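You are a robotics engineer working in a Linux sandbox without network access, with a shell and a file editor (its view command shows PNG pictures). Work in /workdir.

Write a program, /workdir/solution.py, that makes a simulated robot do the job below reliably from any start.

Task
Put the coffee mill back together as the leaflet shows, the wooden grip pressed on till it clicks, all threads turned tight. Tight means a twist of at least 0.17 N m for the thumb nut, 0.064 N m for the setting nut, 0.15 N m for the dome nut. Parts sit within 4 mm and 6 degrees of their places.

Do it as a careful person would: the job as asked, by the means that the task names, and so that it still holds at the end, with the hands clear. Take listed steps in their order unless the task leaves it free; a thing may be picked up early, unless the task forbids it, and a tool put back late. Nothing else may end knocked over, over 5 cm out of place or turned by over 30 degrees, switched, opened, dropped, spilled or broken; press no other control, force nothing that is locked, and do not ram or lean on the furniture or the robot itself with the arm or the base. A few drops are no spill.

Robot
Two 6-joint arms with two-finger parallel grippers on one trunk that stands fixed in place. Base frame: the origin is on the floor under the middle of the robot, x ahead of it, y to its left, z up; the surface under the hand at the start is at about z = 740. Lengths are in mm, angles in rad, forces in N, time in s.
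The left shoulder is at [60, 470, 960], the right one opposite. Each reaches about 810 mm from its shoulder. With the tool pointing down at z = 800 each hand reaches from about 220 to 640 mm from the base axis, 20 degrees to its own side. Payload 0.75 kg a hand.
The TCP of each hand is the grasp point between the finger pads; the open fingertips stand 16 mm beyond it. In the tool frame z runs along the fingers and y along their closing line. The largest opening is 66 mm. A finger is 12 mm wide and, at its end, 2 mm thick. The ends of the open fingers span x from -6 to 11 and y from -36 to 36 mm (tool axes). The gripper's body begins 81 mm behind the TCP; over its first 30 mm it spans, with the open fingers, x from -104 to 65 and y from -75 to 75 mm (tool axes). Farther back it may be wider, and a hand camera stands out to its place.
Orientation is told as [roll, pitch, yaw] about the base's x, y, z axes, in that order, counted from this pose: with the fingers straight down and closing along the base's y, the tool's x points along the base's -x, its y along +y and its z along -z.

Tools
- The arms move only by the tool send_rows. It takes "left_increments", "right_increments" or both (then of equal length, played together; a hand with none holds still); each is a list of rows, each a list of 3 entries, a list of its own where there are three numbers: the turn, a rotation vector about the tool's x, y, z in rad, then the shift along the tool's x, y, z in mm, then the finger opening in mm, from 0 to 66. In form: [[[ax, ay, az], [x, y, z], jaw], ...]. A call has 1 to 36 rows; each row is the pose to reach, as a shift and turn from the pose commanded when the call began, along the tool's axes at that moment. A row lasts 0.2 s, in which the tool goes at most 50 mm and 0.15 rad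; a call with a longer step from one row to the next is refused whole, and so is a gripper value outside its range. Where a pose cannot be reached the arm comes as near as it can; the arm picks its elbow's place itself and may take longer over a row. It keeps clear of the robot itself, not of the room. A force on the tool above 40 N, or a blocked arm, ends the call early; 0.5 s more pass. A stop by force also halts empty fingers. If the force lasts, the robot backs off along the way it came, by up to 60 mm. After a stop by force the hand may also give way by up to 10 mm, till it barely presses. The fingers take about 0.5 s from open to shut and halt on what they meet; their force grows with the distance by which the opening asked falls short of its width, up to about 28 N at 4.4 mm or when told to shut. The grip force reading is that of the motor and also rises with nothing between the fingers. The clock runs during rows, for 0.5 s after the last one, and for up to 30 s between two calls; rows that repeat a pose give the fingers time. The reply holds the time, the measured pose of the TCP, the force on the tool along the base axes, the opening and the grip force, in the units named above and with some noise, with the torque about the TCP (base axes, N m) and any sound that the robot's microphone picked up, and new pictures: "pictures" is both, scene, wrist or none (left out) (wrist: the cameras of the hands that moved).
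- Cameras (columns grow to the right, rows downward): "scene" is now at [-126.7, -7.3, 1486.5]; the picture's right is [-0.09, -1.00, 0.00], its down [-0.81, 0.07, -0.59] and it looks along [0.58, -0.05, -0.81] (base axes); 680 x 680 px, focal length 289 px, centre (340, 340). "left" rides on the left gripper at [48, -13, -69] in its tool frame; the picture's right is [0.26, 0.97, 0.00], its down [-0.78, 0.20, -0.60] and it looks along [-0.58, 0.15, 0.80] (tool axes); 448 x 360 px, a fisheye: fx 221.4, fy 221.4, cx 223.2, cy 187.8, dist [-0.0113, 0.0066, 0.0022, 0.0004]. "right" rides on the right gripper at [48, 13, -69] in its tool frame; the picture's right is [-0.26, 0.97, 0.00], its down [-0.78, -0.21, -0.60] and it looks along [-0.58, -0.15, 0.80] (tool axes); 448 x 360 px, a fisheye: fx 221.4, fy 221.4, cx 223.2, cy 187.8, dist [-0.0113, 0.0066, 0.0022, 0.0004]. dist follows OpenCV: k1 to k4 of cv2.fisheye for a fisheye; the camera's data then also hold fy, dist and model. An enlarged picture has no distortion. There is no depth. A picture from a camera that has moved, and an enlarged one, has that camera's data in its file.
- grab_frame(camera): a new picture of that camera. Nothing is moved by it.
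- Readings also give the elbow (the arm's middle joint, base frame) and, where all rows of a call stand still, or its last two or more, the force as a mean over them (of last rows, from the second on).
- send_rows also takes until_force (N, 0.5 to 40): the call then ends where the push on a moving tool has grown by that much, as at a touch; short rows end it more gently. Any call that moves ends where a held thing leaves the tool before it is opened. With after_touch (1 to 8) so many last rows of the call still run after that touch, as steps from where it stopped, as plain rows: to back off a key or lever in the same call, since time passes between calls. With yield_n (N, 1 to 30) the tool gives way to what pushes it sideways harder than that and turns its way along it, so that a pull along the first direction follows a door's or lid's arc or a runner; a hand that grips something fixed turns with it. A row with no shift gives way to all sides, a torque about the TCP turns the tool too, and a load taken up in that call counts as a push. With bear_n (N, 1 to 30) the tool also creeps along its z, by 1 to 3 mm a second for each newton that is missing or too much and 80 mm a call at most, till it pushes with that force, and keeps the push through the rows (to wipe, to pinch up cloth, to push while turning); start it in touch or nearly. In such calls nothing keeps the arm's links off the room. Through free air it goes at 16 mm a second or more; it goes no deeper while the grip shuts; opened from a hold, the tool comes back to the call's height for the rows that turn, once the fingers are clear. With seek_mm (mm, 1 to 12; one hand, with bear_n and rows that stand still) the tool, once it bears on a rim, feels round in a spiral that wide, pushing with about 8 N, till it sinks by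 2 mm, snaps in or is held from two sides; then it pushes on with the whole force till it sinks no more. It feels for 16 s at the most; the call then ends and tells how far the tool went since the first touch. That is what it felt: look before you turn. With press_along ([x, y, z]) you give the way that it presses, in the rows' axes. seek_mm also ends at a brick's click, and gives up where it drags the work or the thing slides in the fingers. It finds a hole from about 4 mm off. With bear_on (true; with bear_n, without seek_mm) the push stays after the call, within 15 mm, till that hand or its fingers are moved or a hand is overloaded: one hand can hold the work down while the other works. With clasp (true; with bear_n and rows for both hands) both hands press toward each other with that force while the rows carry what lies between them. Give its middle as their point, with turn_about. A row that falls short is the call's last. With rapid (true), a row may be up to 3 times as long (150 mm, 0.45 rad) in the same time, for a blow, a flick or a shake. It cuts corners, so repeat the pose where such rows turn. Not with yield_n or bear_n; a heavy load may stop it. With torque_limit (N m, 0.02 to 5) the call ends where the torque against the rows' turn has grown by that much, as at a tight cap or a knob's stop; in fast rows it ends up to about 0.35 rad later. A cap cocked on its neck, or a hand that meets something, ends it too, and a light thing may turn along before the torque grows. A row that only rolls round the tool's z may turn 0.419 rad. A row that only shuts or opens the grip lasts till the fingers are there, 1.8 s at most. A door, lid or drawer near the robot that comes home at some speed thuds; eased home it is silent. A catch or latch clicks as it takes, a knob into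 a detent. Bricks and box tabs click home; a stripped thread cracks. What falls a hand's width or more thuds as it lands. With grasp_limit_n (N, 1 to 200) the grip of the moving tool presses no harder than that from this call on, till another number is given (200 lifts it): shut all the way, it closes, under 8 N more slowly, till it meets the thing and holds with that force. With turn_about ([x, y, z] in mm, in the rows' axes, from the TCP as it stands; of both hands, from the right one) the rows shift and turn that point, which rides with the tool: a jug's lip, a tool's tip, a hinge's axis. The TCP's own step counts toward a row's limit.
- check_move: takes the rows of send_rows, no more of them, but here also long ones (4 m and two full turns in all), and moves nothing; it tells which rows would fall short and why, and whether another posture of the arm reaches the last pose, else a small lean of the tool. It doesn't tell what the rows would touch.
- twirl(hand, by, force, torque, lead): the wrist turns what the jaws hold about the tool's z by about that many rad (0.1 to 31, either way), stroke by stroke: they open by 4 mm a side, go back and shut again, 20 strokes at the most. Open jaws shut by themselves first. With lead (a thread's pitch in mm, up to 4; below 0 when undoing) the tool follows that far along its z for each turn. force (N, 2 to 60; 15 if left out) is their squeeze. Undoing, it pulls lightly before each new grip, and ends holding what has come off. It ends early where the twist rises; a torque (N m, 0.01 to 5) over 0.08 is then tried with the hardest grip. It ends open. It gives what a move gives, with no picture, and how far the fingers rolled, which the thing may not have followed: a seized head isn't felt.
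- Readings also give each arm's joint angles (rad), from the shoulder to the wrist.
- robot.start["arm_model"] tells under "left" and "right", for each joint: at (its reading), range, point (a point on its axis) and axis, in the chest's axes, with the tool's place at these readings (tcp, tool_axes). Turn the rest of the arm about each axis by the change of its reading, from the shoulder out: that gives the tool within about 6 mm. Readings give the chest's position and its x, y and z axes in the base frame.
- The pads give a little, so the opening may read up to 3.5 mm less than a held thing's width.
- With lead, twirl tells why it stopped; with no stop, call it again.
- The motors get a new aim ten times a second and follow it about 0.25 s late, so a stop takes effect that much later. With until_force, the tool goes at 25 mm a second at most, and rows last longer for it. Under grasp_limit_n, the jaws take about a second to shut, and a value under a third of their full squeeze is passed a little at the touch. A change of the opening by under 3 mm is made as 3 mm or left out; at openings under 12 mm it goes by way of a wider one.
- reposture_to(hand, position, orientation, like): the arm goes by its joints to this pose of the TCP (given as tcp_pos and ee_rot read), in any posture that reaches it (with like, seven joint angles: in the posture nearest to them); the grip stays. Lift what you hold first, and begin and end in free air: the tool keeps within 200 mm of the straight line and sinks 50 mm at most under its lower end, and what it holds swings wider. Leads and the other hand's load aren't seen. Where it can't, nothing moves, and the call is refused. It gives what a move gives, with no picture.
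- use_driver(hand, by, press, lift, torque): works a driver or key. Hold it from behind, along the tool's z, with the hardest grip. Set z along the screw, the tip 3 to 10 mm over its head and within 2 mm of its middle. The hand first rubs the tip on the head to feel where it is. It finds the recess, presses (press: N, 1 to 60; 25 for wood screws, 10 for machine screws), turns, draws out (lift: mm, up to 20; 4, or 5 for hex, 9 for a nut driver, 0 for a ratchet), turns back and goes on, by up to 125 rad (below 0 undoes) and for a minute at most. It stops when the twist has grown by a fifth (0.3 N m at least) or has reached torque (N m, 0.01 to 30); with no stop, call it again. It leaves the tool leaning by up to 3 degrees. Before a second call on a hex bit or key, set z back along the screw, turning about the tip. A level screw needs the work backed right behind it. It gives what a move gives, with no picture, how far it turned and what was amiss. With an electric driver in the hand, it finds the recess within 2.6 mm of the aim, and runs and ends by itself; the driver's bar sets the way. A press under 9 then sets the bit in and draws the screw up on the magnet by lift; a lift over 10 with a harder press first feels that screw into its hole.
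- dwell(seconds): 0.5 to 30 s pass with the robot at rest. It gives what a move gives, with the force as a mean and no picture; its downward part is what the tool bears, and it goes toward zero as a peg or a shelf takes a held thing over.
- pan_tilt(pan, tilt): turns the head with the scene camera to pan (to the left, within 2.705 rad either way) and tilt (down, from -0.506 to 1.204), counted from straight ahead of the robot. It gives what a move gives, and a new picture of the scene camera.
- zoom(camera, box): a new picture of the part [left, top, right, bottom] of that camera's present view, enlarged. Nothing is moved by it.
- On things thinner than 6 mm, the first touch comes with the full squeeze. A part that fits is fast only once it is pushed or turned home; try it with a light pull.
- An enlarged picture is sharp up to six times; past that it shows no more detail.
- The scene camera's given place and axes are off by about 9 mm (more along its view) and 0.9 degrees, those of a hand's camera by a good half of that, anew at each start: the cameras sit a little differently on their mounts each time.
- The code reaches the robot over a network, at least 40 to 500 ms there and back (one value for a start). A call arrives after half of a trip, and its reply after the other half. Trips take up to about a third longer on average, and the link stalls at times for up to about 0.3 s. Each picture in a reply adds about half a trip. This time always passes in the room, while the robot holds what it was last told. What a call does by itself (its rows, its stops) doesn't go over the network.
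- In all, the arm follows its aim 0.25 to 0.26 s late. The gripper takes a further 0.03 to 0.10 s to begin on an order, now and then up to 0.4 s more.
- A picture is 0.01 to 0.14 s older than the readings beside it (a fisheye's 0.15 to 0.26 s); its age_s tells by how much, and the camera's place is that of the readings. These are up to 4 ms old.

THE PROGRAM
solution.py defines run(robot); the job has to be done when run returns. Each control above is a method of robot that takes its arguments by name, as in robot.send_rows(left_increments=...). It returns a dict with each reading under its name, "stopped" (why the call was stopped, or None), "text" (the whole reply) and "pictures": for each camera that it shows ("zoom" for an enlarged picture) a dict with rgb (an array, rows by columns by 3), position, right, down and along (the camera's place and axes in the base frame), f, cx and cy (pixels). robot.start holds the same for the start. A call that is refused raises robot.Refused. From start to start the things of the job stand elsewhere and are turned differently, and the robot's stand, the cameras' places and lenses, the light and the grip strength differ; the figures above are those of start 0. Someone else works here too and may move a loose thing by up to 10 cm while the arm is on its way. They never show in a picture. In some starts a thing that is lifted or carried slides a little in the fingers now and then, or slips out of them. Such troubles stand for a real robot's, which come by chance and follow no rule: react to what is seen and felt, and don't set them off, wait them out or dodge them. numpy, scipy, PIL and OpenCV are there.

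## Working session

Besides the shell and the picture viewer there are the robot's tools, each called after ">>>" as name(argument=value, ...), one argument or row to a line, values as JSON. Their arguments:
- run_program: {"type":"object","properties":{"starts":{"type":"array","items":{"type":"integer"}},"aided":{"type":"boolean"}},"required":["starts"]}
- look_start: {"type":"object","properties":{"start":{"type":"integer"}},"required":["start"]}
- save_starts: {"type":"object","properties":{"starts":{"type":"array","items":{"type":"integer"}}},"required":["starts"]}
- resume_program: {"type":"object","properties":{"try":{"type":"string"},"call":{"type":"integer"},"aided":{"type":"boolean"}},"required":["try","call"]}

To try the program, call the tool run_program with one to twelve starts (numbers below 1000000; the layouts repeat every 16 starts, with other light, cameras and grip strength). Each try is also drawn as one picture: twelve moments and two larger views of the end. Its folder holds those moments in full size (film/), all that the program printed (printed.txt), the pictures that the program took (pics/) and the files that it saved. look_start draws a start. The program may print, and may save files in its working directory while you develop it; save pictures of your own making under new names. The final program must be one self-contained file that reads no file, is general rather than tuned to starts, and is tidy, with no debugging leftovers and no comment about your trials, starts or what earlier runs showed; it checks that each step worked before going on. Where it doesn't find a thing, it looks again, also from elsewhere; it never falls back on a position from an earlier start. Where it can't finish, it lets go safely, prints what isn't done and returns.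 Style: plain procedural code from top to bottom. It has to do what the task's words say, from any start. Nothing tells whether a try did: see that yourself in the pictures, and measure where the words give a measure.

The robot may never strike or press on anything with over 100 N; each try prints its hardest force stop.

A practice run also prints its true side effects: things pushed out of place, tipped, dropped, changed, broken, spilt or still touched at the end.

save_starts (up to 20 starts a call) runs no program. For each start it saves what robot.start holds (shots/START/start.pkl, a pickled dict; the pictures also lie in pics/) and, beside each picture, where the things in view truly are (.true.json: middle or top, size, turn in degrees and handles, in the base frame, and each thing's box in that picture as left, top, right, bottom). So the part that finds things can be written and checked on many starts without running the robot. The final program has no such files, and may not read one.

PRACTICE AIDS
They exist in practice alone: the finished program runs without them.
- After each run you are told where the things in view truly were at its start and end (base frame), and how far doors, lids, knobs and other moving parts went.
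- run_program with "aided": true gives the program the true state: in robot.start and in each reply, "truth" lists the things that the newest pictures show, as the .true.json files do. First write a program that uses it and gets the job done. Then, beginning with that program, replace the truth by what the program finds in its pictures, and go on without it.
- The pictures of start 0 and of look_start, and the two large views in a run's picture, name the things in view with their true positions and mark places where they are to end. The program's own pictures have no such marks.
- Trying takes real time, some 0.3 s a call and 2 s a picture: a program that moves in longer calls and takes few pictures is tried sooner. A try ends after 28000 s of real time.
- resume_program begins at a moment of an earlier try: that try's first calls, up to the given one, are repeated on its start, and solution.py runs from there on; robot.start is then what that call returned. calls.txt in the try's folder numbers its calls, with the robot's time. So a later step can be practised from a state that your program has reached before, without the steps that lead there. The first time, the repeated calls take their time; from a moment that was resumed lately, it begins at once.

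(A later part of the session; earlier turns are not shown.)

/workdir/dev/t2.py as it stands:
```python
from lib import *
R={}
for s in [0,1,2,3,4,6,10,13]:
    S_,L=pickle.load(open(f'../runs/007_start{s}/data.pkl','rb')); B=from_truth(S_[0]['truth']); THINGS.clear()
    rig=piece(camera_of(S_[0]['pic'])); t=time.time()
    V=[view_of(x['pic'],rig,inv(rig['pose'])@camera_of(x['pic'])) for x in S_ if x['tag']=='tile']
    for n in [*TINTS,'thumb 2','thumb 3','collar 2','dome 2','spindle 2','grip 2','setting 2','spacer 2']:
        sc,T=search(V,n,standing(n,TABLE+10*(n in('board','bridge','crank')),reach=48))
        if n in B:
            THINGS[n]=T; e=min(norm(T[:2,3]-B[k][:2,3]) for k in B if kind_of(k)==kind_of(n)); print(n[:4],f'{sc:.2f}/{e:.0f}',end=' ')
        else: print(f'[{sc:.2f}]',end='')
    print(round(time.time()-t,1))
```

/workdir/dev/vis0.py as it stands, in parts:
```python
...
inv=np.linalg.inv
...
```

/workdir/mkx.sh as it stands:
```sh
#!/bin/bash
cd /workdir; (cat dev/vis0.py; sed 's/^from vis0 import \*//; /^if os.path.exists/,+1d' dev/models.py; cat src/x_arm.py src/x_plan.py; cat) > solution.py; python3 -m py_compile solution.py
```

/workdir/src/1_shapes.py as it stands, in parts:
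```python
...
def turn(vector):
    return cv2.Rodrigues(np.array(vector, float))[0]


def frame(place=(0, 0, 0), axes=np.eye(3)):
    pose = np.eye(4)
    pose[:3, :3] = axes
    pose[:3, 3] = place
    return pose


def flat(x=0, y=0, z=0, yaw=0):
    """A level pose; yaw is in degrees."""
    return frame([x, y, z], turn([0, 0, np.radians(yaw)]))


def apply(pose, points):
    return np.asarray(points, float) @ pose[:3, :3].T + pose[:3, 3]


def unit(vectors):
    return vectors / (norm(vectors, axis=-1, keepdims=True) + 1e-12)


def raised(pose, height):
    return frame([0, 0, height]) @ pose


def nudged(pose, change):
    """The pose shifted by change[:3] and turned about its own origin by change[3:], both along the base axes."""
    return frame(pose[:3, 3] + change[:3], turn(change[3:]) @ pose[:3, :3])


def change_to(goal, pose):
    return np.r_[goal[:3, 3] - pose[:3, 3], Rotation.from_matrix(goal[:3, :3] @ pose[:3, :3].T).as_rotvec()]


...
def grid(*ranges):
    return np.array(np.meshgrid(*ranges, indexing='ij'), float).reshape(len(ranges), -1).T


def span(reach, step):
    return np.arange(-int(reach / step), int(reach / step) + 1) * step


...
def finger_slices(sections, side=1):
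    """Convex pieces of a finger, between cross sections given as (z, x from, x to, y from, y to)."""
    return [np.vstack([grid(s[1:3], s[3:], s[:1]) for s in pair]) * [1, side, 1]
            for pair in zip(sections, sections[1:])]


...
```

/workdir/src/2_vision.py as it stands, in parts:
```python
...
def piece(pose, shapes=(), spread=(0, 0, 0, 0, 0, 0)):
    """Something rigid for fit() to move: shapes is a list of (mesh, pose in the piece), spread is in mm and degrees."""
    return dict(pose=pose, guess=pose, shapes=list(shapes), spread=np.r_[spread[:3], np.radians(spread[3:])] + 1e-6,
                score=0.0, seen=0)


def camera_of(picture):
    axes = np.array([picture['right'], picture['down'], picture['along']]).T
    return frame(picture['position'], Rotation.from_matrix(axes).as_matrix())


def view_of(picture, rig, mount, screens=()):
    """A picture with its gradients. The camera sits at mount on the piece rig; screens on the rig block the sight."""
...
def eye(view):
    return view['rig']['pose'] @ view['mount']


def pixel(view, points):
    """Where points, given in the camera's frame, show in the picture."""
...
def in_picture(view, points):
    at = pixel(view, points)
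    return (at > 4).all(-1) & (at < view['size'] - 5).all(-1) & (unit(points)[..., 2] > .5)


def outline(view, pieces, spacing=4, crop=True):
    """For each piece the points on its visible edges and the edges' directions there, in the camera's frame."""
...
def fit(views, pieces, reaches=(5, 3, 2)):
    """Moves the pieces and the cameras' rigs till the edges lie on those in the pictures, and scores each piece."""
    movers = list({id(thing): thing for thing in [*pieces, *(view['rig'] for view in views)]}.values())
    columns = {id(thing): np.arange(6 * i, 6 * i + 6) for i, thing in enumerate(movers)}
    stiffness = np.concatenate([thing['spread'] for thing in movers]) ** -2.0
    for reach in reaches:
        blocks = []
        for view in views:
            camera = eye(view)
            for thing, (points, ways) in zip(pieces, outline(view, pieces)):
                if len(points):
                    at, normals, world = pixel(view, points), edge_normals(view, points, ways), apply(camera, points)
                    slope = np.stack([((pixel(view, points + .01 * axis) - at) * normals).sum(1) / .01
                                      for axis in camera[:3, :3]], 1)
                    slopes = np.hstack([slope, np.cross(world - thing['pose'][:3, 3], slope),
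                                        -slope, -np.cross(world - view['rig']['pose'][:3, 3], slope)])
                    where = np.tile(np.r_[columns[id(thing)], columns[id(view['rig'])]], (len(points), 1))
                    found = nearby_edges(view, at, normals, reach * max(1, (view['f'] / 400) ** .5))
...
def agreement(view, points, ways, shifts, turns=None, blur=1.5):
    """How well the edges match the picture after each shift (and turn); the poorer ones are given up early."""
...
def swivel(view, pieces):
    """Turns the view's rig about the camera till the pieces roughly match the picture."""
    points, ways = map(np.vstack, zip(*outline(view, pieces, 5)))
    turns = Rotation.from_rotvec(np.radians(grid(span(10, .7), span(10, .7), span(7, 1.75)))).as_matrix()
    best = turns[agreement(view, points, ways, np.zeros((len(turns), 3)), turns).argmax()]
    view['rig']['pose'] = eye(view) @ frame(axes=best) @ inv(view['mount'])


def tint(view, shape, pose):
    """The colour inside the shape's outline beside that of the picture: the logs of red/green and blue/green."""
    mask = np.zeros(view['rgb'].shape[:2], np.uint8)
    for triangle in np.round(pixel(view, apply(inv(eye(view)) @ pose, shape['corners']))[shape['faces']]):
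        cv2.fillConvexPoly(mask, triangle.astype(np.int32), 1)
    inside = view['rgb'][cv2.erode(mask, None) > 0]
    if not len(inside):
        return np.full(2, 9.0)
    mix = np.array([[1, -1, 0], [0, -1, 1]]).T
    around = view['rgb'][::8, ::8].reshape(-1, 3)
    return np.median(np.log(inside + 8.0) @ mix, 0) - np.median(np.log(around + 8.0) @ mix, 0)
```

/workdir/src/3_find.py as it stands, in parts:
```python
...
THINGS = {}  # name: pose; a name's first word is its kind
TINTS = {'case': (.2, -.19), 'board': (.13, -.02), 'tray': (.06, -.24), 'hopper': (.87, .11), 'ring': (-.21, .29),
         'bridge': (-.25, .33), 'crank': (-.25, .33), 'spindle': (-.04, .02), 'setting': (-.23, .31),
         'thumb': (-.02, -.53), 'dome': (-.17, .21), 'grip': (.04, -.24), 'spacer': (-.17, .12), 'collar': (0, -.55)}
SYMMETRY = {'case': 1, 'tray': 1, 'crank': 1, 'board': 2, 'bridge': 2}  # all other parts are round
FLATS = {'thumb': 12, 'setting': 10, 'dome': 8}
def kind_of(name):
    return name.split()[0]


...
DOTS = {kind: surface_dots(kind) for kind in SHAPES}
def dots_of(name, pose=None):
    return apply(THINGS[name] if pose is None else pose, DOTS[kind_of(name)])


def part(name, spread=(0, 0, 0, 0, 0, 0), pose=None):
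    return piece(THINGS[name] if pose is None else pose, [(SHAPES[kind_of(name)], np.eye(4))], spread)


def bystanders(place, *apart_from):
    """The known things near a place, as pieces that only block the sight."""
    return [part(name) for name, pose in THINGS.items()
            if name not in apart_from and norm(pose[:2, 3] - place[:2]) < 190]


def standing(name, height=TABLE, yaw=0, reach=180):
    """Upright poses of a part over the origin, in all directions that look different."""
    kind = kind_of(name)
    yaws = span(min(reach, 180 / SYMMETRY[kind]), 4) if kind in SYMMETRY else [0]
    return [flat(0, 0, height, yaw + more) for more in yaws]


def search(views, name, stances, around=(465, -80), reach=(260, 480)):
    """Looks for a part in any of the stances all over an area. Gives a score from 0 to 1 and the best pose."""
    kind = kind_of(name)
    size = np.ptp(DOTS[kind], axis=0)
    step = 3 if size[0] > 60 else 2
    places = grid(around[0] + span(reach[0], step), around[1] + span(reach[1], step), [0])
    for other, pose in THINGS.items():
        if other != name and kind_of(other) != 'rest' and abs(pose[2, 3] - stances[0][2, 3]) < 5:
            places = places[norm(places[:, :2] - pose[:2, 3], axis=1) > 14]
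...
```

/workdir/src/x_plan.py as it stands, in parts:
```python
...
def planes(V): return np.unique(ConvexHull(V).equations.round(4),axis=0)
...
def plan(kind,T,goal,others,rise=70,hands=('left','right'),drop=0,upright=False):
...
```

```bash
cd /workdir && python3 - <<'E'
s=open('/workdir/src/2_vision.py').read()
i=s.index('def tint(')
s=s[:i]+'''def silhouette(view, pieces):
    mask = np.zeros(view['rgb'].shape[:2], np.uint8)
    for thing in pieces:
        for shape, offset in thing['shapes']:
            corners = apply(inv(eye(view)) @ thing['pose'] @ offset, shape['corners'])
            if corners[:, 2].min() > 10:
                for triangle in np.round(pixel(view, corners)).astype(np.int32)[shape['faces']]:
                    cv2.fillConvexPoly(mask, triangle, 1)
    return mask


def tints(view):
    """Each pixel's colour beside the picture's usual one, which is the table's: logs of red/green and blue/green."""
    if 'tints' not in view:
        colour = np.log(cv2.blur(view['rgb'], (3, 3)) + np.float32(8))
        colour = colour[..., ::2] - colour[..., 1:2]
        view['tints'] = colour - np.median(colour[::8, ::8], (0, 1))
    return view['tints']


'''
open('/workdir/src/2_vision.py','w').write(s)
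s=open('/workdir/src/3_find.py').read()
i=s.index('def search(')
s=s[:i]+'''def likely_places(view, name, places, lift):
    """The places where the part's middle would show in the picture, in its colour and not on a known thing."""
    kind = kind_of(name)
    middles = apply(inv(eye(view)), places + lift)
    places, middles = places[in_picture(view, middles)], middles[in_picture(view, middles)]
    if not len(places):
        return places
    alike = silhouette(view, [part(other) for other in THINGS if other != name]) == 0
    if kind != 'spindle':  # it mirrors the table
        alike &= norm(tints(view) - np.float32(TINTS[kind]), axis=2) < .6 * norm(TINTS[kind])
    width = int(np.ptp(DOTS[kind][:, 0]) * view['f'] / np.median(middles[:, 2])) + 1
    at = pixel(view, middles).astype(int)
    return places[cv2.blur(alike.astype(np.float32), (width, width))[at[:, 1], at[:, 0]] > .12]


def search(views, name, stances, around=(465, -80), reach=(260, 480)):
    """Looks for a part in any of the stances all over an area. Gives a score from 0 to 1 and the best pose."""
    kind = kind_of(name)
    step = 3 if np.ptp(DOTS[kind][:, 0]) > 60 else 2
    area = grid(around[0] + span(reach[0], step), around[1] + span(reach[1], step), [0])
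    hits = []
    for view in views:
        places = likely_places(view, name, area, [0, 0, dots_of(name, stances[0])[:, 2].mean()])
        for stance in stances if len(places) else ():
            stance = frame(dots_of(name, stance).mean(0) * [-1, -1, 0]) @ stance
            middle = np.median(places, 0)
            trial = part(name, (1, 1, 0, 0, 0, 0), frame(middle) @ stance)
            scores = agreement(view, *outline(view, [trial], 3, False)[0], (places - middle) @ eye(view)[:3, :3])
            for _ in range(3):
                best = scores.argmax()
                hits.append((scores[best], frame(places[best]) @ stance, view))
                scores[norm(places - places[best], axis=1) < 6] = -1
    results = [(0, None)]
    for _, pose, view in sorted(hits, key=lambda hit: -hit[0])[:5]:
        trial = part(name, (3, 3, 0, 0, 0, 4), pose)
        fit([view], [trial, *bystanders(pose[:3, 3], name)], (3, 2))
        inside = tints(view)[cv2.erode(silhouette(view, [trial]), None) > 0]
        if len(inside):
            results.append((trial['score'] - max(0, norm(np.median(inside, 0) - TINTS[kind]) - .1), trial['pose']))
    return max(results, key=lambda result: result[0])


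'''
open('/workdir/src/3_find.py','w').write(s)
E
mv src/x_*.py src/old/; sed -i 's#src/x_arm.py src/x_plan.py#src/old/x_arm.py src/old/x_plan.py#' mkx.sh
cat > src/4_arm.py <<'E'
# ---------------------------------------------------------------- the arms

SHOULDERS = {'left': np.array([60., 470, 960]), 'right': np.array([60., -470, 960])}
UPPER_ARM, FOREARM, HAND = 305.85, 300.0, 199.7
LOWEST, HIGHEST = np.array([-3, -1.2, .4, -2.2, .35, -2.6]), np.array([3, 1.37, 2.7, 2.2, 2.1, 2.6])
DOWN = np.diag([-1., 1, -1])
ROBOT = {}  # the link to the robot and its latest readings
ARMS = {hand: dict(errors=np.zeros(9),  # of the six joint readings and of the shoulder's place
                   mount=np.eye(4),  # how the hand's camera is off its given place
                   command=None,  # the joint angles last commanded
                   goal=None,  # the joint angles that they were to bring about
                   way=np.zeros(6),  # the direction in which each joint last went, against its friction
                   bias=np.zeros(6),  # what else each joint trails by, as under a load
                   jaw=66.0, held=None, grip=None, width=0.0) for hand in SHOULDERS}


class Mishap(Exception):
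    """A step didn't go as planned."""


def call(control, **arguments):
    try:
        reply = getattr(ROBOT['link'], control)(**arguments)
    except ROBOT['link'].Refused as refusal:
        raise Mishap(f'{control} was refused: {refusal}') from None
    if 'left_tcp_pos' in reply:
        ROBOT['now'] = reply
    return reply


def reading(hand, what):
    return ROBOT['now'][f'{hand}_{what}']


def aim(place, yaw, tilt=0):
    """The tool's pose with the fingers tilted from straight down toward the direction yaw (degrees)."""
    return frame(place, turn([0, 0, np.radians(yaw)]) @ turn([0, -np.radians(tilt), 0]) @ DOWN)


def chain(hand, angles):
    """A point on each joint's axis, the axes, and the tool's pose."""
    axes, axis_list = np.eye(3), []
    for angle, about in zip(angles, (2, 1, 1, 2, 1, 2)):
        axis_list.append(axes[:, about])
        axes = axes @ turn(np.eye(3)[about] * angle)
    shoulder = SHOULDERS[hand]
    elbow = shoulder + UPPER_ARM * turn(axis_list[1] * angles[1])[:, 2]
    wrist = elbow + FOREARM * axis_list[3]
    points = np.array([shoulder, shoulder, elbow, wrist, wrist, wrist])
    return points, np.array(axis_list), frame(wrist + HAND * axes[:, 2], axes)


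def forward(hand, angles):
    return chain(hand, angles)[2]


def inverse(hand, pose):
    wrist = pose[:3, 3] - HAND * pose[:3, 2] - SHOULDERS[hand]
    elbow = np.arccos(min(1, (wrist @ wrist - UPPER_ARM ** 2 - FOREARM ** 2) / (2 * UPPER_ARM * FOREARM)))
    swing = np.arctan2(wrist[1], wrist[0])
    lean = np.arccos(wrist[2] / norm(wrist)) - np.arctan2(FOREARM * np.sin(elbow), UPPER_ARM + FOREARM * np.cos(elbow))
    rest = (turn([0, 0, swing]) @ turn([0, lean + elbow, 0])).T @ pose[:3, :3]
    return np.array([swing, lean, elbow, np.arctan2(rest[1, 2], rest[0, 2]), np.arccos(np.clip(rest[2, 2], -1, 1)),
                     np.arctan2(rest[2, 1], -rest[2, 0])])


def true_pose(hand, angles, errors=None):
    errors = ARMS[hand]['errors'] if errors is None else errors
    return frame(errors[6:]) @ forward(hand, angles + errors[:6])


def angles_for(hand, pose):
    errors = ARMS[hand]['errors']
    return inverse(hand, frame(-errors[6:]) @ pose) - errors[:6]


def read_pose(hand):
    return frame(reading(hand, 'tcp_pos'), Rotation.from_euler('xyz', reading(hand, 'ee_rot')).as_matrix() @ DOWN)


def joints(hand):
    return inverse(hand, read_pose(hand))


def tool(hand):
    return true_pose(hand, joints(hand))


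def lag(hand, angles):
    """How far the soft joints trail their command: by friction, by the links' weight and by the load."""
    points, axes, pose = chain(hand, angles)
    weight = np.zeros(6)
    for mass, middle, borne_by in ((.8, points[1:3].mean(0), 2), (.9, points[2:4].mean(0), 3),
                                   (.9, apply(pose, [-12, 0, -115]), 6)):
        weight[:borne_by] += (axes * np.cross(middle - points, [0, 0, -.00981 * mass])).sum(1)[:borne_by]
    friction = ARMS[hand]['way'] * [4, 3 + 1.25 * abs(weight[1]), 8, 2.6, 2.1, 5]
    return (friction - weight * [0, 2.45, 2.75, 10, 6, 0]) / 1000 + ARMS[hand]['bias']


def learn_lag(hand):
    """Takes what the arm now trails by as what it will trail by on its further way."""
    arm = ARMS[hand]
    arm['goal'] = joints(hand)
    arm['bias'] += arm['command'] - arm['goal'] - lag(hand, arm['goal'])


def anchor(hand):
    """Commands the present pose outright, so that the rows that follow start from a known command."""
    arm = ARMS[hand]
    arm.update(goal=joints(hand), way=np.zeros(6), bias=np.zeros(6))
    command = arm['goal'] + lag(hand, arm['goal'])
    pose = forward(hand, command)
    call('reposture_to', hand=hand, position=pose[:3, 3].tolist(), like=reading(hand, 'joint angles'),
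         orientation=Rotation.from_matrix(pose[:3, :3] @ DOWN).as_euler('xyz').tolist())
    arm['command'] = command


def send(hand, commands, **options):
    """Sends one row for each set of joint angles. Tells whether the torque limit among the options ended the call."""
    arm = ARMS[hand]
    for first in range(0, len(commands), 36):
        start = inv(forward(hand, arm['command']))
        steps = [change_to(start @ forward(hand, angles), np.eye(4)) for angles in commands[first:first + 36]]
        rows = [[step[3:].tolist(), step[:3].tolist(), float(arm['jaw'])] for step in steps]
        stopped = call('send_rows', **{f'{hand}_increments': rows}, **options)['stopped']
        arm['command'] = commands[first:first + 36][-1]
        if stopped:
            arm.update(command=joints(hand), goal=joints(hand), way=np.zeros(6))
            if 'torque' not in stopped:
                raise Mishap(stopped)
            return True
    if arm['held'] and reading(hand, 'width') < .4 * arm['width'] - .5:
        raise Mishap(f'the {arm["held"]} left the fingers')
    return False


def follow(hand, path, settle=True):
    """Leads the joints through a list of angles. To settle, the command ends where friction keeps them still."""
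    arm, commands = ARMS[hand], []
    for angles in path:
        arm['way'] = np.clip(arm['way'] + (angles - arm['goal']) / .002, -1, 1)
        arm['goal'] = angles
        commands.append(angles + lag(hand, angles))
    if settle:
        arm['way'] = np.zeros(6)
        commands += [commands[-1], arm['goal'] + lag(hand, arm['goal'])]
    send(hand, commands)


def path_between(hand, start, end, speed, straight):
    """Joint angles, row by row, that ease from start to end at no more than speed mm a row."""
    first = forward(hand, start)
    change = change_to(forward(hand, end), first)

    def on_the_way(share):
        return inverse(hand, nudged(first, share * change)) if straight else start + share * (end - start)

    poses = [forward(hand, on_the_way(share)) for share in np.linspace(0, 1, 9)]
    steps = np.array([change_to(b, a) for a, b in zip(poses, poses[1:])])
    rows = max(norm(steps[:, :3], axis=1).max() / speed, norm(steps[:, 3:], axis=1).max() / min(.12, speed / 170),
               np.abs(end - start).max() / 8 / .16)
    count = int(np.ceil(4 * np.pi * rows + .01))
    return [on_the_way((1 - np.cos(np.pi * (i + 1) / count)) / 2) for i in range(count)]


def move(hand, pose, speed=8, settle=True):
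    follow(hand, path_between(hand, ARMS[hand]['goal'], angles_for(hand, pose), speed, True), settle)


def move_exactly(hand, pose, speed=8):
    move(hand, pose, speed)
    if np.abs(pose[:3, 3] - tool(hand)[:3, 3]).max() > 1.5:
        learn_lag(hand)
        move(hand, pose, 5)


def shift(hand, by, rows=1):
    """Shifts the command as it stands; against something solid that makes about 0.6 N for each mm."""
    start = forward(hand, ARMS[hand]['command'])
    send(hand, [inverse(hand, frame(np.multiply(by, (i + 1) / rows)) @ start) for i in range(rows)])
    ARMS[hand]['goal'] = joints(hand)


def roll(hand, angle, rate=.4, **options):
    """Turns the wrist, clockwise as seen from behind the tool."""
    count = int(abs(angle) / rate) + 1
    start = ARMS[hand]['command']
    stopped = send(hand, [start + np.eye(6)[5] * angle * (i + 1) / count for i in range(count)], **options)
    ARMS[hand]['goal'] = joints(hand)
    return stopped


def set_jaw(hand, opening):
    ARMS[hand]['jaw'] = min(66, opening)
    send(hand, [ARMS[hand]['command']] * 2)
    return reading(hand, 'width')


def ease_off(hand):
    """Stops pushing on whatever the tool touches."""
    ARMS[hand].update(goal=joints(hand), way=np.zeros(6), bias=np.zeros(6))
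    rest = joints(hand) + lag(hand, joints(hand))
    send(hand, [(rest + ARMS[hand]['command']) / 2, rest])


def glide(hand, pose, depth, point, step=1.2, force=4.0):
    """Sinks in small steps till the tool is depth below the pose, keeping a point of the tool on its line.

    Gives False where something bears the tool with the force before it gets there.
    """
    outward = turn([0, 0, joints(hand)[0]])
    free, least = [], np.inf
    for count in range(90):
        out, aside, above = (apply(tool(hand), point) - apply(pose, point)) @ outward
        if above < -depth:
            return True
        least = min(least, above + step * count)
        late = above + step * count - least
        if late < 2 and len(free) < 8:
            free.append(reading(hand, 'force')[2])
        if late > 1.5 * force + 10 or late > force + 2.5 and reading(hand, 'force')[2] > np.median(free) + force:
            break
        least += .1
        wound = 500 * (ARMS[hand]['command'][0] - joints(hand)[0])
        shift(hand, outward @ [np.clip(-.3 * out, -.2, .2) * step, -.6 * aside - 3 * np.clip(aside / .6, -1, 1) - wound,
                               -step])
    return False


E
cat > src/5_plan.py <<'E'
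# ---------------------------------------------------------------- grips and ways

FINGER_BULK = [(16, -6, 11, 0, 2), (-27, -19, 24, 0, 23), (-50, -28, 32, 5, 31), (-80, -28, 32, 6, 33)]
FINGER_PLANES = [np.unique(ConvexHull(corners).equations.round(4), axis=0) for corners in finger_slices(FINGER_BULK)]
BODY_BULK = [np.vstack([grid((-21, 21), (-75, 75), (-104, -80)), grid((-33, 33), (-25, 25), (-104, -80))]),
             grid((30, 65), (-29, 29), (-92, -65)), grid((-116, -20), (-24, 24), (-148, -96)),
             grid((-32, 32), (-32, 32), (-230, -100))]
BODY_PLANES = [np.unique(ConvexHull(corners).equations.round(4), axis=0) for corners in BODY_BULK]
# The robot's own base plate, and a wall behind the parts that keeps the hands off the leaflet.
BOUNDS = np.vstack([grid((120, 150, 180), span(400, 8), (810, 830)),
                    [(730 + .15 * up, y, TABLE + up) for y in range(-560, -50, 12) for up in range(0, 360, 12)]])


def all_round(count, first=0):
    return first + np.arange(count) * 360 / count


def grips_of(kind):
    """The ways to hold a part: the tool's pose in the part's frame, the width held and how much worse the grip is."""
    if kind == 'hopper':  # by its sloping wall
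        wall = frame([0, -37.5, 24], turn([np.radians(27), 0, 0]))
        return [(flat(yaw=around) @ wall @ aim([0, 0, 0], yaw, tilt) @ frame([-2, 0, -8]), 3, abs(tilt))
                for around in all_round(24) for yaw in (0, 180) for tilt in (0, -20, 20)]
    spots = {  # x, y, height of the fingertips, directions of the tool, width
        'case': [(-52.9, y, z, (90, -90), 8) for y in (-12, 0, 12) for z in (66, 71)]
        + [(x, -49.7, z, (0,), 14.3) for x in (-12, 0) for z in (66, 71)],
        'board': [(x, 0, 1.5, (90, -90), 41.6) for x in (-41.2, 41.2)]
        + [(0, y, 1.5, (0, 180), 41.6) for y in (-41.2, 41.2)],
        'tray': [(-26, 0, 14, (0, 180), 56.8)],
        'ring': [(0, 0, 17, all_round(24), 52)],
        'spindle': [(0, 0, 82, all_round(24), 8)],
        'bridge': [(0, 0, -3, (90, -90), 18)],
        'thumb': [(0, 0, 2.5, all_round(12, 15), 24.1)],
        'spacer': [(0, 0, 2.5, all_round(24), 16)],
        'setting': [(0, 0, 2, all_round(10), 32.3)],
        'crank': [(0, -30, -3, (90, -90), 10.8)],
        'collar': [(0, 0, 2, all_round(24), 18)],
        'dome': [(0, 0, 2, all_round(8, 22.5), 23.3)],
        'grip': [(0, 0, 17, all_round(24), 28)]}[kind]
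    grips = []
    for x, y, low, yaws, width in spots:
        for tilt in (0, 12, 24, 35, 43, 50, 56, -12, -24, -35, -43, -50):
            height = low + 5 * np.cos(np.radians(tilt)) + 8.5 * abs(np.sin(np.radians(tilt)))
            grips += [(aim([x, y, height], yaw, tilt) @ frame([-3 * np.sign(tilt), 0, -11]), width,
                       max(tilt, -1.3 * tilt) + min(abs(x), abs(y))) for yaw in yaws]
    return grips


GRIPS = {kind: grips_of(kind) for kind in TINTS}


def obstacles(*apart_from):
    return np.vstack([BOUNDS] + [dots_of(name) for name in THINGS if name not in apart_from])


def gaps(pose, opening, dots):
    """How far the dots stay from the gripper's body and from its fingers."""
    dots = apply(inv(pose), dots)
    dots = dots[(np.abs(dots - [-25, 0, -105]) < [115, 100, 145]).all(1)]
    beside = np.c_[dots[:, 0], np.abs(dots[:, 1]) - opening / 2, dots[:, 2]]
    return [min((planes[:, :3] @ near.T + planes[:, 3:]).max(0).min(initial=25) for planes in bulk)
            for near, bulk in ((dots, BODY_PLANES), (beside, FINGER_PLANES))]


def strain(hand, pose, rise=0):
    """How awkward a pose is for the arm; infinite where it can't reach it, or rise from it."""
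    angles = np.array([angles_for(hand, pose), angles_for(hand, raised(pose, rise))])
    if (angles < LOWEST).any() or (angles > HIGHEST).any():
        return np.inf
    return 60 * max(0, .75 - angles[0, 2]) + 10 * abs(angles[0, 3]) + 3 * abs(angles[0, 5])


def grip_costs(name, pose, hand, taking):
    """For each of a part's grips, how awkward it is with the part at this pose."""
    dots, own = obstacles(name), dots_of(name, pose)
    dots = dots[norm(dots[:, :2] - pose[:2, 3], axis=1) < 230]
    costs = []
    for grip, width, _ in GRIPS[kind_of(name)]:
        cost, opening = strain(hand, pose @ grip, 70), min(66, width + (14 if taking else 8))
        if cost < np.inf:
            body, fingers = gaps(pose @ grip, opening, dots)
            own_body, own_fingers = gaps(pose @ grip, min(66, width + 14), own)
            room = min(body, fingers + 2, 2 * own_body, apply(pose @ grip, np.vstack(BODY_BULK))[:, 2].min() - TABLE)
            cost = cost + 200 / room if room > 1.5 and own_fingers > .8 else np.inf
        costs.append(cost)
    return np.array(costs)


def plan_carry(name, start, goal, tilts=(-90, 90), hands=tuple(ARMS)):
    """The best way to take a part from start to goal: its cost, the hand, the grip, the width and the end pose."""
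    kind = kind_of(name)
    grips = np.array([grip for grip, _, _ in GRIPS[kind]])
    leans = -np.degrees(np.arcsin((goal @ grips)[:, 2, 0]))
    worse = np.where((leans > tilts[0] - 3) & (leans < tilts[1] + 3), [grip[2] for grip in GRIPS[kind]], np.inf)
    same = cKDTree(grips.reshape(len(grips), -1))
    plans = []
    for hand in hands:
        taking = grip_costs(name, start, hand, True) + worse
        if taking.min() < np.inf:
            leaving = grip_costs(name, goal, hand, False)
            for yaw in all_round({**SYMMETRY, **FLATS}.get(kind, 24)):
                costs = taking + leaving[same.query((flat(yaw=yaw) @ grips).reshape(len(grips), -1))[1]]
                plans.append((costs.min(), hand, *GRIPS[kind][costs.argmin()][:2], goal @ flat(yaw=yaw)))
    return min((plan for plan in plans if plan[0] < np.inf), key=lambda plan: plan[0], default=None)


def lifted(hand, angles, height):
    """The joint angles with the tool brought up to a height, and drawn in where the arm is too short for that."""
    pose = true_pose(hand, angles)
    if pose[2, 3] > height - 5:
        return angles
    for inward in range(0, 120, 10):
        angles = angles_for(hand, frame([*unit(SHOULDERS[hand][:2] - pose[:2, 3]) * inward, height - pose[2, 3]]) @ pose)
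        if angles[2] > .55:
            break
    return np.clip(angles, LOWEST - .2, HIGHEST + [0, 0, 0, .2, 0, .2])


def room_along(hand, corners, dots):
    """The least room that the hand and its load have on a way, apart from near its ends."""
    arm = ARMS[hand]
    poses = [true_pose(hand, angles) for a, b in zip(corners, corners[1:])
             for angles in np.linspace(a, b, 2 + int(np.abs(b - a) @ [22, 22, 14, 7, 7, 3]))]
    tree, room = cKDTree(dots), 25
    for pose in poses:
        here = min(gaps(pose, arm['width'] if arm['held'] else arm['jaw'], dots))
        if arm['held']:
            load = dots_of(arm['held'], pose @ inv(arm['grip']))
            load = load[::len(load) // 400 + 1]
            here = min(here, tree.query(load, distance_upper_bound=25)[0].min(), load[:, 2].min() - TABLE)
        from_end = min(norm(change_to(pose, end) * [1, 1, 1, 60, 60, 60]) for end in (poses[0], poses[-1]))
        room = min(room, here + max(0, 20 - from_end / 4))
    return room


def travel(hand, pose, speed=36):
    """Goes to a pose by the lowest way that clears everything."""
    arm = ARMS[hand]
    if arm['held'] != 'case':
        arm['bias'] = np.zeros(6)
    start, end, dots, ways = arm['goal'], angles_for(hand, pose), obstacles(arm['held'])[::3], []
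    for height in np.arange(min(pose[2, 3], tool(hand)[2, 3], 1000), 1070, 30):
        corners = [start, lifted(hand, start, height), lifted(hand, end, height), end]
        ways.append((room_along(hand, corners, dots), corners))
        if ways[-1][0] > 19:
            break
    corners = max(ways, key=lambda way: way[0])[1]
    follow(hand, [angles for a, b in zip(corners, corners[1:]) if a is not b
                  for angles in path_between(hand, a, b, speed, False)])


def park(*hands):
    for hand in hands:
        pose = aim([340, 390 * np.sign(SHOULDERS[hand][1]), 1020], 0)
        if norm(tool(hand)[:3, 3] - pose[:3, 3]) > 30:
            travel(hand, pose)


def other(hand):
    return 'left' if hand == 'right' else 'right'


E
cat > src/6_look.py <<'E'
# ---------------------------------------------------------------- looking

SCENE = {}  # the scene camera: its rig, as a piece, and its whole view
BUILT = ['case']  # the parts that are on the mill
SEATS = {'case': flat(), 'board': flat(z=85), 'tray': flat(-12.5, 0, 8.5), 'ring': flat(z=73), 'spindle': flat(z=70),
         'hopper': flat(z=93), 'bridge': flat(z=125), 'thumb': flat(0, -50, 131), 'thumb 2': flat(0, 50, 131),
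         'spacer': flat(z=131), 'setting': flat(z=143.7), 'crank': flat(z=153.7, yaw=-45), 'collar': flat(z=167.6),
         'dome': flat(z=175.5), 'grip': flat(-56.7, -56.7, 159)}


def scene_view(left, top, right, bottom):
    picture = call('zoom', camera='scene', box=[float(left), float(top), float(right), float(bottom)])['pictures']['zoom']
    return view_of(picture, SCENE['rig'], inv(SCENE['rig']['guess']) @ camera_of(picture))


def table_views(down=0):
    """Three enlarged pictures that cover the work area, with the hands out of the way."""
    park(*ARMS)
    f, (cx, cy) = SCENE['view']['f'], SCENE['view']['centre']
    return [scene_view(cx + f * (side - .26), cy + f * (down - .26), cx + f * (side + .26), cy + f * (down + .26))
            for side in (-.36, 0, .36)]


def hand_view(hand, place=None, radius=0):
    """A picture of the hand's camera: whole, or enlarged round a ball at a place."""
    arm = ARMS[hand]
    if place is None:
        picture = call('grab_frame', camera=hand)['pictures'][hand]
    else:
        lens = arm['lens']
        middle = apply(inv(tool(hand) @ arm['mount'] @ lens['mount']), place)
        half = np.clip(lens['f'] * np.arctan(radius / norm(middle)), 55, 130)
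        at = np.clip(pixel(lens, middle), half + 1, lens['size'] - half - 1)
        picture = call('zoom', camera=hand, box=np.r_[at - half, at + half].tolist())['pictures']['zoom']
    screens = [(FINGERS[side], flat(y=side * reading(hand, 'width') / 2)) for side in FINGERS]
    if arm['held']:
        screens.append((SHAPES[kind_of(arm['held'])], inv(arm['grip'])))
    return view_of(picture, piece(tool(hand)), arm['mount'] @ inv(read_pose(hand)) @ camera_of(picture), screens)


def loose_spread(name, wide):
    """How far a part on the table may be off. Those that lie on rests may also have left them."""
    kind = kind_of(name)
    return wide, wide, 1 if kind in ('board', 'bridge', 'crank') else .1, 0, 0, 6 * (kind in SYMMETRY or kind in FLATS)


def find_all():
    """Finds every part from the scene camera and gives the pictures."""
    picture = call('pan_tilt', pan=-.06, tilt=.87)['pictures']['scene']
    SCENE['rig'] = piece(camera_of(picture))
    SCENE['view'] = view_of(picture, SCENE['rig'], np.eye(4))
    views = table_views()
    for good, reach in ((.5, 48), (.5, 180), (.4, 180)):
        for name in [*TINTS, 'thumb 2']:
            for height in (10, 0) if name in ('board', 'bridge', 'crank') else (0,):
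                if name not in THINGS:
                    score, pose = search(views, name, standing(name, TABLE + height, reach=reach))
                    if score > good:
                        THINGS[name] = pose
        if len(THINGS) > 3:
            adjust(views, (4, 3, 2))
        if len(THINGS) == len(SEATS):
            THINGS['rest'] = THINGS['board'] @ flat(z=-10)
            THINGS['rest 2'] = THINGS['bridge'] @ flat(-27, 0, -10)
            return views
        views = table_views(.08 if good == .5 and reach == 48 else -.04)
    raise Mishap('not found: ' + ', '.join(name for name in SEATS if name not in THINGS))


def adjust(views, reaches):
    """Fits all parts and all cameras' rigs together."""
    pieces = {name: part(name, loose_spread(name, 30)) for name in THINGS if kind_of(name) != 'rest'}
    fixed = SCENE['rig']['spread']
    SCENE['rig']['spread'] = np.r_[7, 7, 7, np.radians([.6, .6, .6])]
    fit(views, list(pieces.values()), reaches)
    SCENE['rig']['spread'] = fixed
    for rest, name in (('rest', 'board'), ('rest 2', 'bridge')):
        if rest in THINGS:
            THINGS[rest] = pieces[name]['pose'] @ inv(THINGS[name]) @ THINGS[rest]
    THINGS.update({name: thing['pose'] for name, thing in pieces.items()})


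def find_mount(hand):
    """Finds how the hand's camera sits, from where it sees the fingertips."""
    arm = ARMS[hand]
    arm['lens'] = hand_view(hand)
    rig = piece(arm['lens']['mount'], spread=(5, 5, 5, .5, .5, .5))
    views, pieces = [], []
    for number, opening in enumerate((14, 40, 66)):
        half = set_jaw(hand, opening) / 2
        call('dwell', seconds=.5)
        view = hand_view(hand, apply(tool(hand), [0, 0, -6]), 42)
        view.update(rig=rig, mount=inv(rig['pose']) @ view['mount'], screens=(), shows=number)
        views.append(view)
        pieces.append(piece(np.eye(4), [(FINGERTIPS[side], flat(y=side * half)) for side in FINGERTIPS],
                            (.02, .02, .02, 0, 0, 0)))
    shifts = grid(span(16, 1), span(16, 1), span(22, 1.4))
    scores = sum(agreement(view, *outline(view, [tips], 8)[0], shifts @ eye(view)[:3, :3])
                 for view, tips in zip(views, pieces))
    rig['pose'] = frame(-shifts[scores.argmax()]) @ rig['pose']
    fit(views, pieces, (6, 4, 3, 2))
    if rig['score'] < .4:
        raise Mishap(f'the {hand} camera does not show the fingers where they should be')
    arm['mount'] = rig['pose'] @ inv(rig['guess'])


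def solve_errors(hand, views):
    """Sets the arm's errors so that its joint readings give the poses that its camera saw."""
    usual = np.r_[np.radians([1, 1, 1.3, 2.5, 1.7, 2.5]), 8, 8, 2]

    def misses(scaled):
        return np.concatenate([scaled] + [change_to(view['rig']['pose'], true_pose(hand, view['joints'], scaled * usual))
                                          * [1.4, 1.4, 1.4, 300, 300, 300] for view in views])

    ARMS[hand]['errors'] = least_squares(misses, ARMS[hand]['errors'] / usual, loss='soft_l1', f_scale=2).x * usual


def place_view(hand, view):
    """Finds where the hand was from the parts that its picture shows, and tells whether that worked."""
    view['rig'] = piece(true_pose(hand, view['joints']), spread=(15, 15, 15, 4, 4, 4))
    pieces = [part(name, (.7, .7, 0, 0, 0, .3)) for name in SEATS]
    swivel(view, pieces)
    fit([view], pieces, (8, 6, 4, 3, 2))
    return view['rig']['score'] > .62 and view['rig']['seen'] > 120


def calibrate(scene_views):
    """Looks at the parts from several poses of each hand, to find how far its joint readings are off."""
    shots = {}
    for hand in ARMS:
        side, views, good = np.sign(SHOULDERS[hand][1]), [], []
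        for x, y, z, yaw, tilt in ((470, 140, 1000, 20, 0), (600, 190, 960, -20, 24), (570, 40, 960, 50, 30),
                                   (440, 270, 930, -10, 0), (400, 60, 930, -50, 0), (300, 10, 950, 10, -8)):
            travel(hand, aim([x, side * y, z], -side * yaw, tilt))
            if not views:
                find_mount(hand)
            views.append(dict(hand_view(hand), joints=joints(hand)))
            if place_view(hand, views[-1]):
                good.append(views[-1])
                solve_errors(hand, good)
        good += [view for view in views if view['rig']['score'] <= .62 and place_view(hand, view)]
        if len(good) < 3:
            raise Mishap(f'the {hand} camera does not show the parts where they should be')
        shots[hand] = good
        park(hand)
    for view in shots['left'] + shots['right']:
        view['rig']['spread'] *= 5
    adjust(scene_views + shots['left'] + shots['right'], (3, 2, 2))
    for hand in ARMS:
        solve_errors(hand, shots[hand])
    drift = np.mean([arm['errors'][6:] for arm in ARMS.values()], 0) * [1, 1, 0]
    for arm in ARMS.values():
        arm['errors'][6:] -= drift
    THINGS.update({name: frame(-drift) @ pose for name, pose in THINGS.items()})
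    SCENE['rig']['pose'] = frame(-drift) @ SCENE['rig']['pose']


E
python3 - <<'E'
s=open('/workdir/src/2_vision.py').read()
s=s.replace("""            camera = eye(view)
            for thing, (points, ways) in zip(pieces, outline(view, pieces)):""","""            camera, shown = eye(view), view.get('shows', pieces)
            for thing, (points, ways) in zip(shown, outline(view, shown)):""")
open('/workdir/src/2_vision.py','w').write(s)
s=open('/workdir/src/6_look.py').read()
s=s.replace("""    for number, opening in enumerate((14, 40, 66)):""","""    for opening in (14, 40, 66):""")
s=s.replace("""        view.update(rig=rig, mount=inv(rig['pose']) @ view['mount'], screens=(), shows=number)
        views.append(view)
        pieces.append(piece(np.eye(4), [(FINGERTIPS[side], flat(y=side * half)) for side in FINGERTIPS],
                            (.02, .02, .02, 0, 0, 0)))
""","""        pieces.append(piece(np.eye(4), [(FINGERTIPS[side], flat(y=side * half)) for side in FINGERTIPS],
                            (.02, .02, .02, 0, 0, 0)))
        views.append(dict(view, rig=rig, mount=inv(rig['pose']) @ view['mount'], screens=(), shows=pieces[-1:]))
""")
# scene rig: keep the given pose apart from the fitted one
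s=s.replace("inv(SCENE['rig']['guess']) @ camera_of(picture))","inv(SCENE['given']) @ camera_of(picture))")
s=s.replace("    SCENE['rig'] = piece(camera_of(picture))\n","    SCENE.update(given=camera_of(picture), rig=piece(camera_of(picture)))\n")
s=s.replace("""    fixed = SCENE['rig']['spread']
    SCENE['rig']['spread'] = np.r_[7, 7, 7, np.radians([.6, .6, .6])]
    fit(views, list(pieces.values()), reaches)
    SCENE['rig']['spread'] = fixed
""","""    rig = SCENE['rig']
    rig.update(piece(SCENE['given'], spread=(7, 7, 7, .6, .6, .6)), pose=rig['pose'])
    fit(views, list(pieces.values()), reaches)
    rig.update(piece(rig['pose']))
""")
s=s.replace("    SCENE['rig']['pose'] = frame(-drift) @ SCENE['rig']['pose']\n","    SCENE['rig'].update(piece(frame(-drift) @ SCENE['rig']['pose']))\n")
s=s.replace("its rig, as a piece, and its whole view","its given pose, its rig and its whole view")
open('/workdir/src/6_look.py','w').write(s)
E
cd dev; python3 t2.py; cat plantest2.py | head -30; python3 -c "
import pickle; L=pickle.load(open('layouts.pkl','rb')); print(type(L), type(L[0]), L[0] if not isinstance(L[0],list) else L[0][:2])" | cut -c1-600
```

```text
case 0.65/27 boar 0.68/31 tray 0.76/26 hopp 0.84/28 ring 0.94/25 brid 0.95/23 cran 0.86/23 spin 0.77/24 sett 0.89/32 thum 0.77/26 dome 0.76/26 grip 0.84/27 spac 0.85/29 coll 0.87/25 thum 0.73/24 [0.26][0.09][0.41][0.78][0.43][0.33][0.44]5.2
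case 0.66/6 boar 0.91/8 tray 0.87/5 hopp 0.88/5 ring 0.94/4 brid 0.90/4 cran 0.80/3 spin 0.83/5 sett 0.86/8 thum 0.78/8 dome 0.83/5 grip 0.71/5 spac 0.83/7 coll 0.88/4 thum 0.70/7 [0.42][0.33][0.40][0.83][0.44][0.27][0.47]4.9
case 0.66/23 boar 0.74/21 tray 0.72/18 hopp 0.65/26 ring 0.91/24 brid 0.89/21 cran 0.81/20 spin 0.87/24 sett 0.91/20 thum 0.72/18 dome 0.84/21 grip 0.80/27 spac 0.87/20 coll 0.85/24 thum 0.70/17 [0.41][0.25][0.47][0.86][0.29][0.33][0.46]4.6
case 0.76/12 boar 0.77/12 tray 0.69/9 hopp 0.87/12 ring 0.92/11 brid 0.96/9 cran 0.83/8 spin 0.82/10 sett 0.92/11 thum 0.79/12 dome 0.86/11 grip 0.82/11 spac 0.85/10 coll 0.88/9 thum 0.77/9 [0.28][0.36][0.40][0.85][0.44][0.28][0.45]5.1
case 0.59/8 boar 0.55/12 tray 0.78/10 hopp 0.69/6 ring 0.74/5 brid 0.84/1 cran 0.82/2 spin 0.79/4 sett 0.90/12 thum 0.79/14 dome 0.80/6 grip 0.80/8 spac 0.88/11 coll 0.85/2 thum 0.76/14 [0.31][0.64][0.44][0.85][0.77][0.19][0.49]4.6
case 0.69/22 boar 0.80/25 tray 0.88/22 hopp 0.91/21 ring 0.95/20 brid 0.87/19 cran 0.70/18 spin 0.80/18 sett 0.87/25 thum 0.76/25 dome 0.84/17 grip 0.79/19 spac 0.86/23 coll 0.87/18 thum 0.70/21 [0.41][0.42][0.52][0.79][0.42][0.33][0.47]4.9
case 0.77/20 boar 0.87/23 tray 0.90/20 hopp 0.89/19 ring 0.90/20 brid 0.93/19 cran 0.86/19 spin 0.61/18 sett 0.88/24 thum 0.71/24 dome 0.77/20 grip 0.83/20 spac 0.82/22 coll 0.85/20 thum 0.71/22 [0.42][0.34][0.37][0.69][0.28][0.25][0.40]4.6
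case 0.75/4 boar 0.86/6 tray 0.89/5 hopp 0.91/4 ring 0.93/4 brid 0.93/3 cran 0.81/2 spin 0.80/3 sett 0.85/6 thum 0.73/5 dome 0.79/3 grip 0.84/4 spac 0.82/6 coll 0.88/4 thum 0.69/6 [0.39][0.33][0.31][0.81][0.38][0.31][0.35]5.4
src=open('/workdir/solution.py').read(); exec(src[:src.index('def main')]); exec(open('/workdir/src/x_plan.py').read())
A=pickle.load(open('/workdir/dev/layouts.pkl','rb'))
for s in range(16):
    B={}
    for b in from_truth(A[s]): B[b['kind']+('2' if b['kind'] in B else '')]=b['T']
    P=np.vstack([apply(t,DOTS[k.strip('2')]) for k,t in B.items() if k not in('board','case','tray')]+[FIXED]); X=B['board']; own=apply(X,DOTS['board'])
    o=[]
    for al in(0,10,20):
        best=[]
        for a in range(0,360,90):
          for d in{al,-al}:
            far=62/np.cos(np.radians(d)); w=far-20.4
            for y in(0,180):
              for t in range(20,62,3):
                r=np.radians(t); T=X@flat(0,0,0,np.radians(a+d))@aim([0,-far+w/2,5*np.cos(r)+8.5*abs(np.sin(r))],y,t)@frame([-3,0,-11])
                q=ik('left',T)
                if q is not None: best.append((round(max(q[1]-1.418,.3-q[2]),2),t,q[1].round(2),q[2].round(2),round(clearance(T,w+14,P),1),round(clearance(T,w+14,own),1)))
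        o.append(' '.join(map(str,min(best))) if best else None)
    print(s,np.hypot(*(X[:2,3]-[60,470])).round(),np.degrees(rotvec(X)[2]).round(),o)
<class 'dict'> <class 'list'> [{'name': 'mill case', 'centre': [587.0, -48.0, 812.0], 'size': [128.0, 128.0, 144.0], 'yaw': -91.0, 'tilt': 0, 'foot_top_z': [740.0, 884.0]}, {'name': 'grounds tray', 'centre': [486.0, 79.0, 757.0], 'size': [58.0, 123.0, 34.0], 'yaw': -75.0, 'tilt': 0, 'foot_top_z': [740.0, 774.0]}]
```

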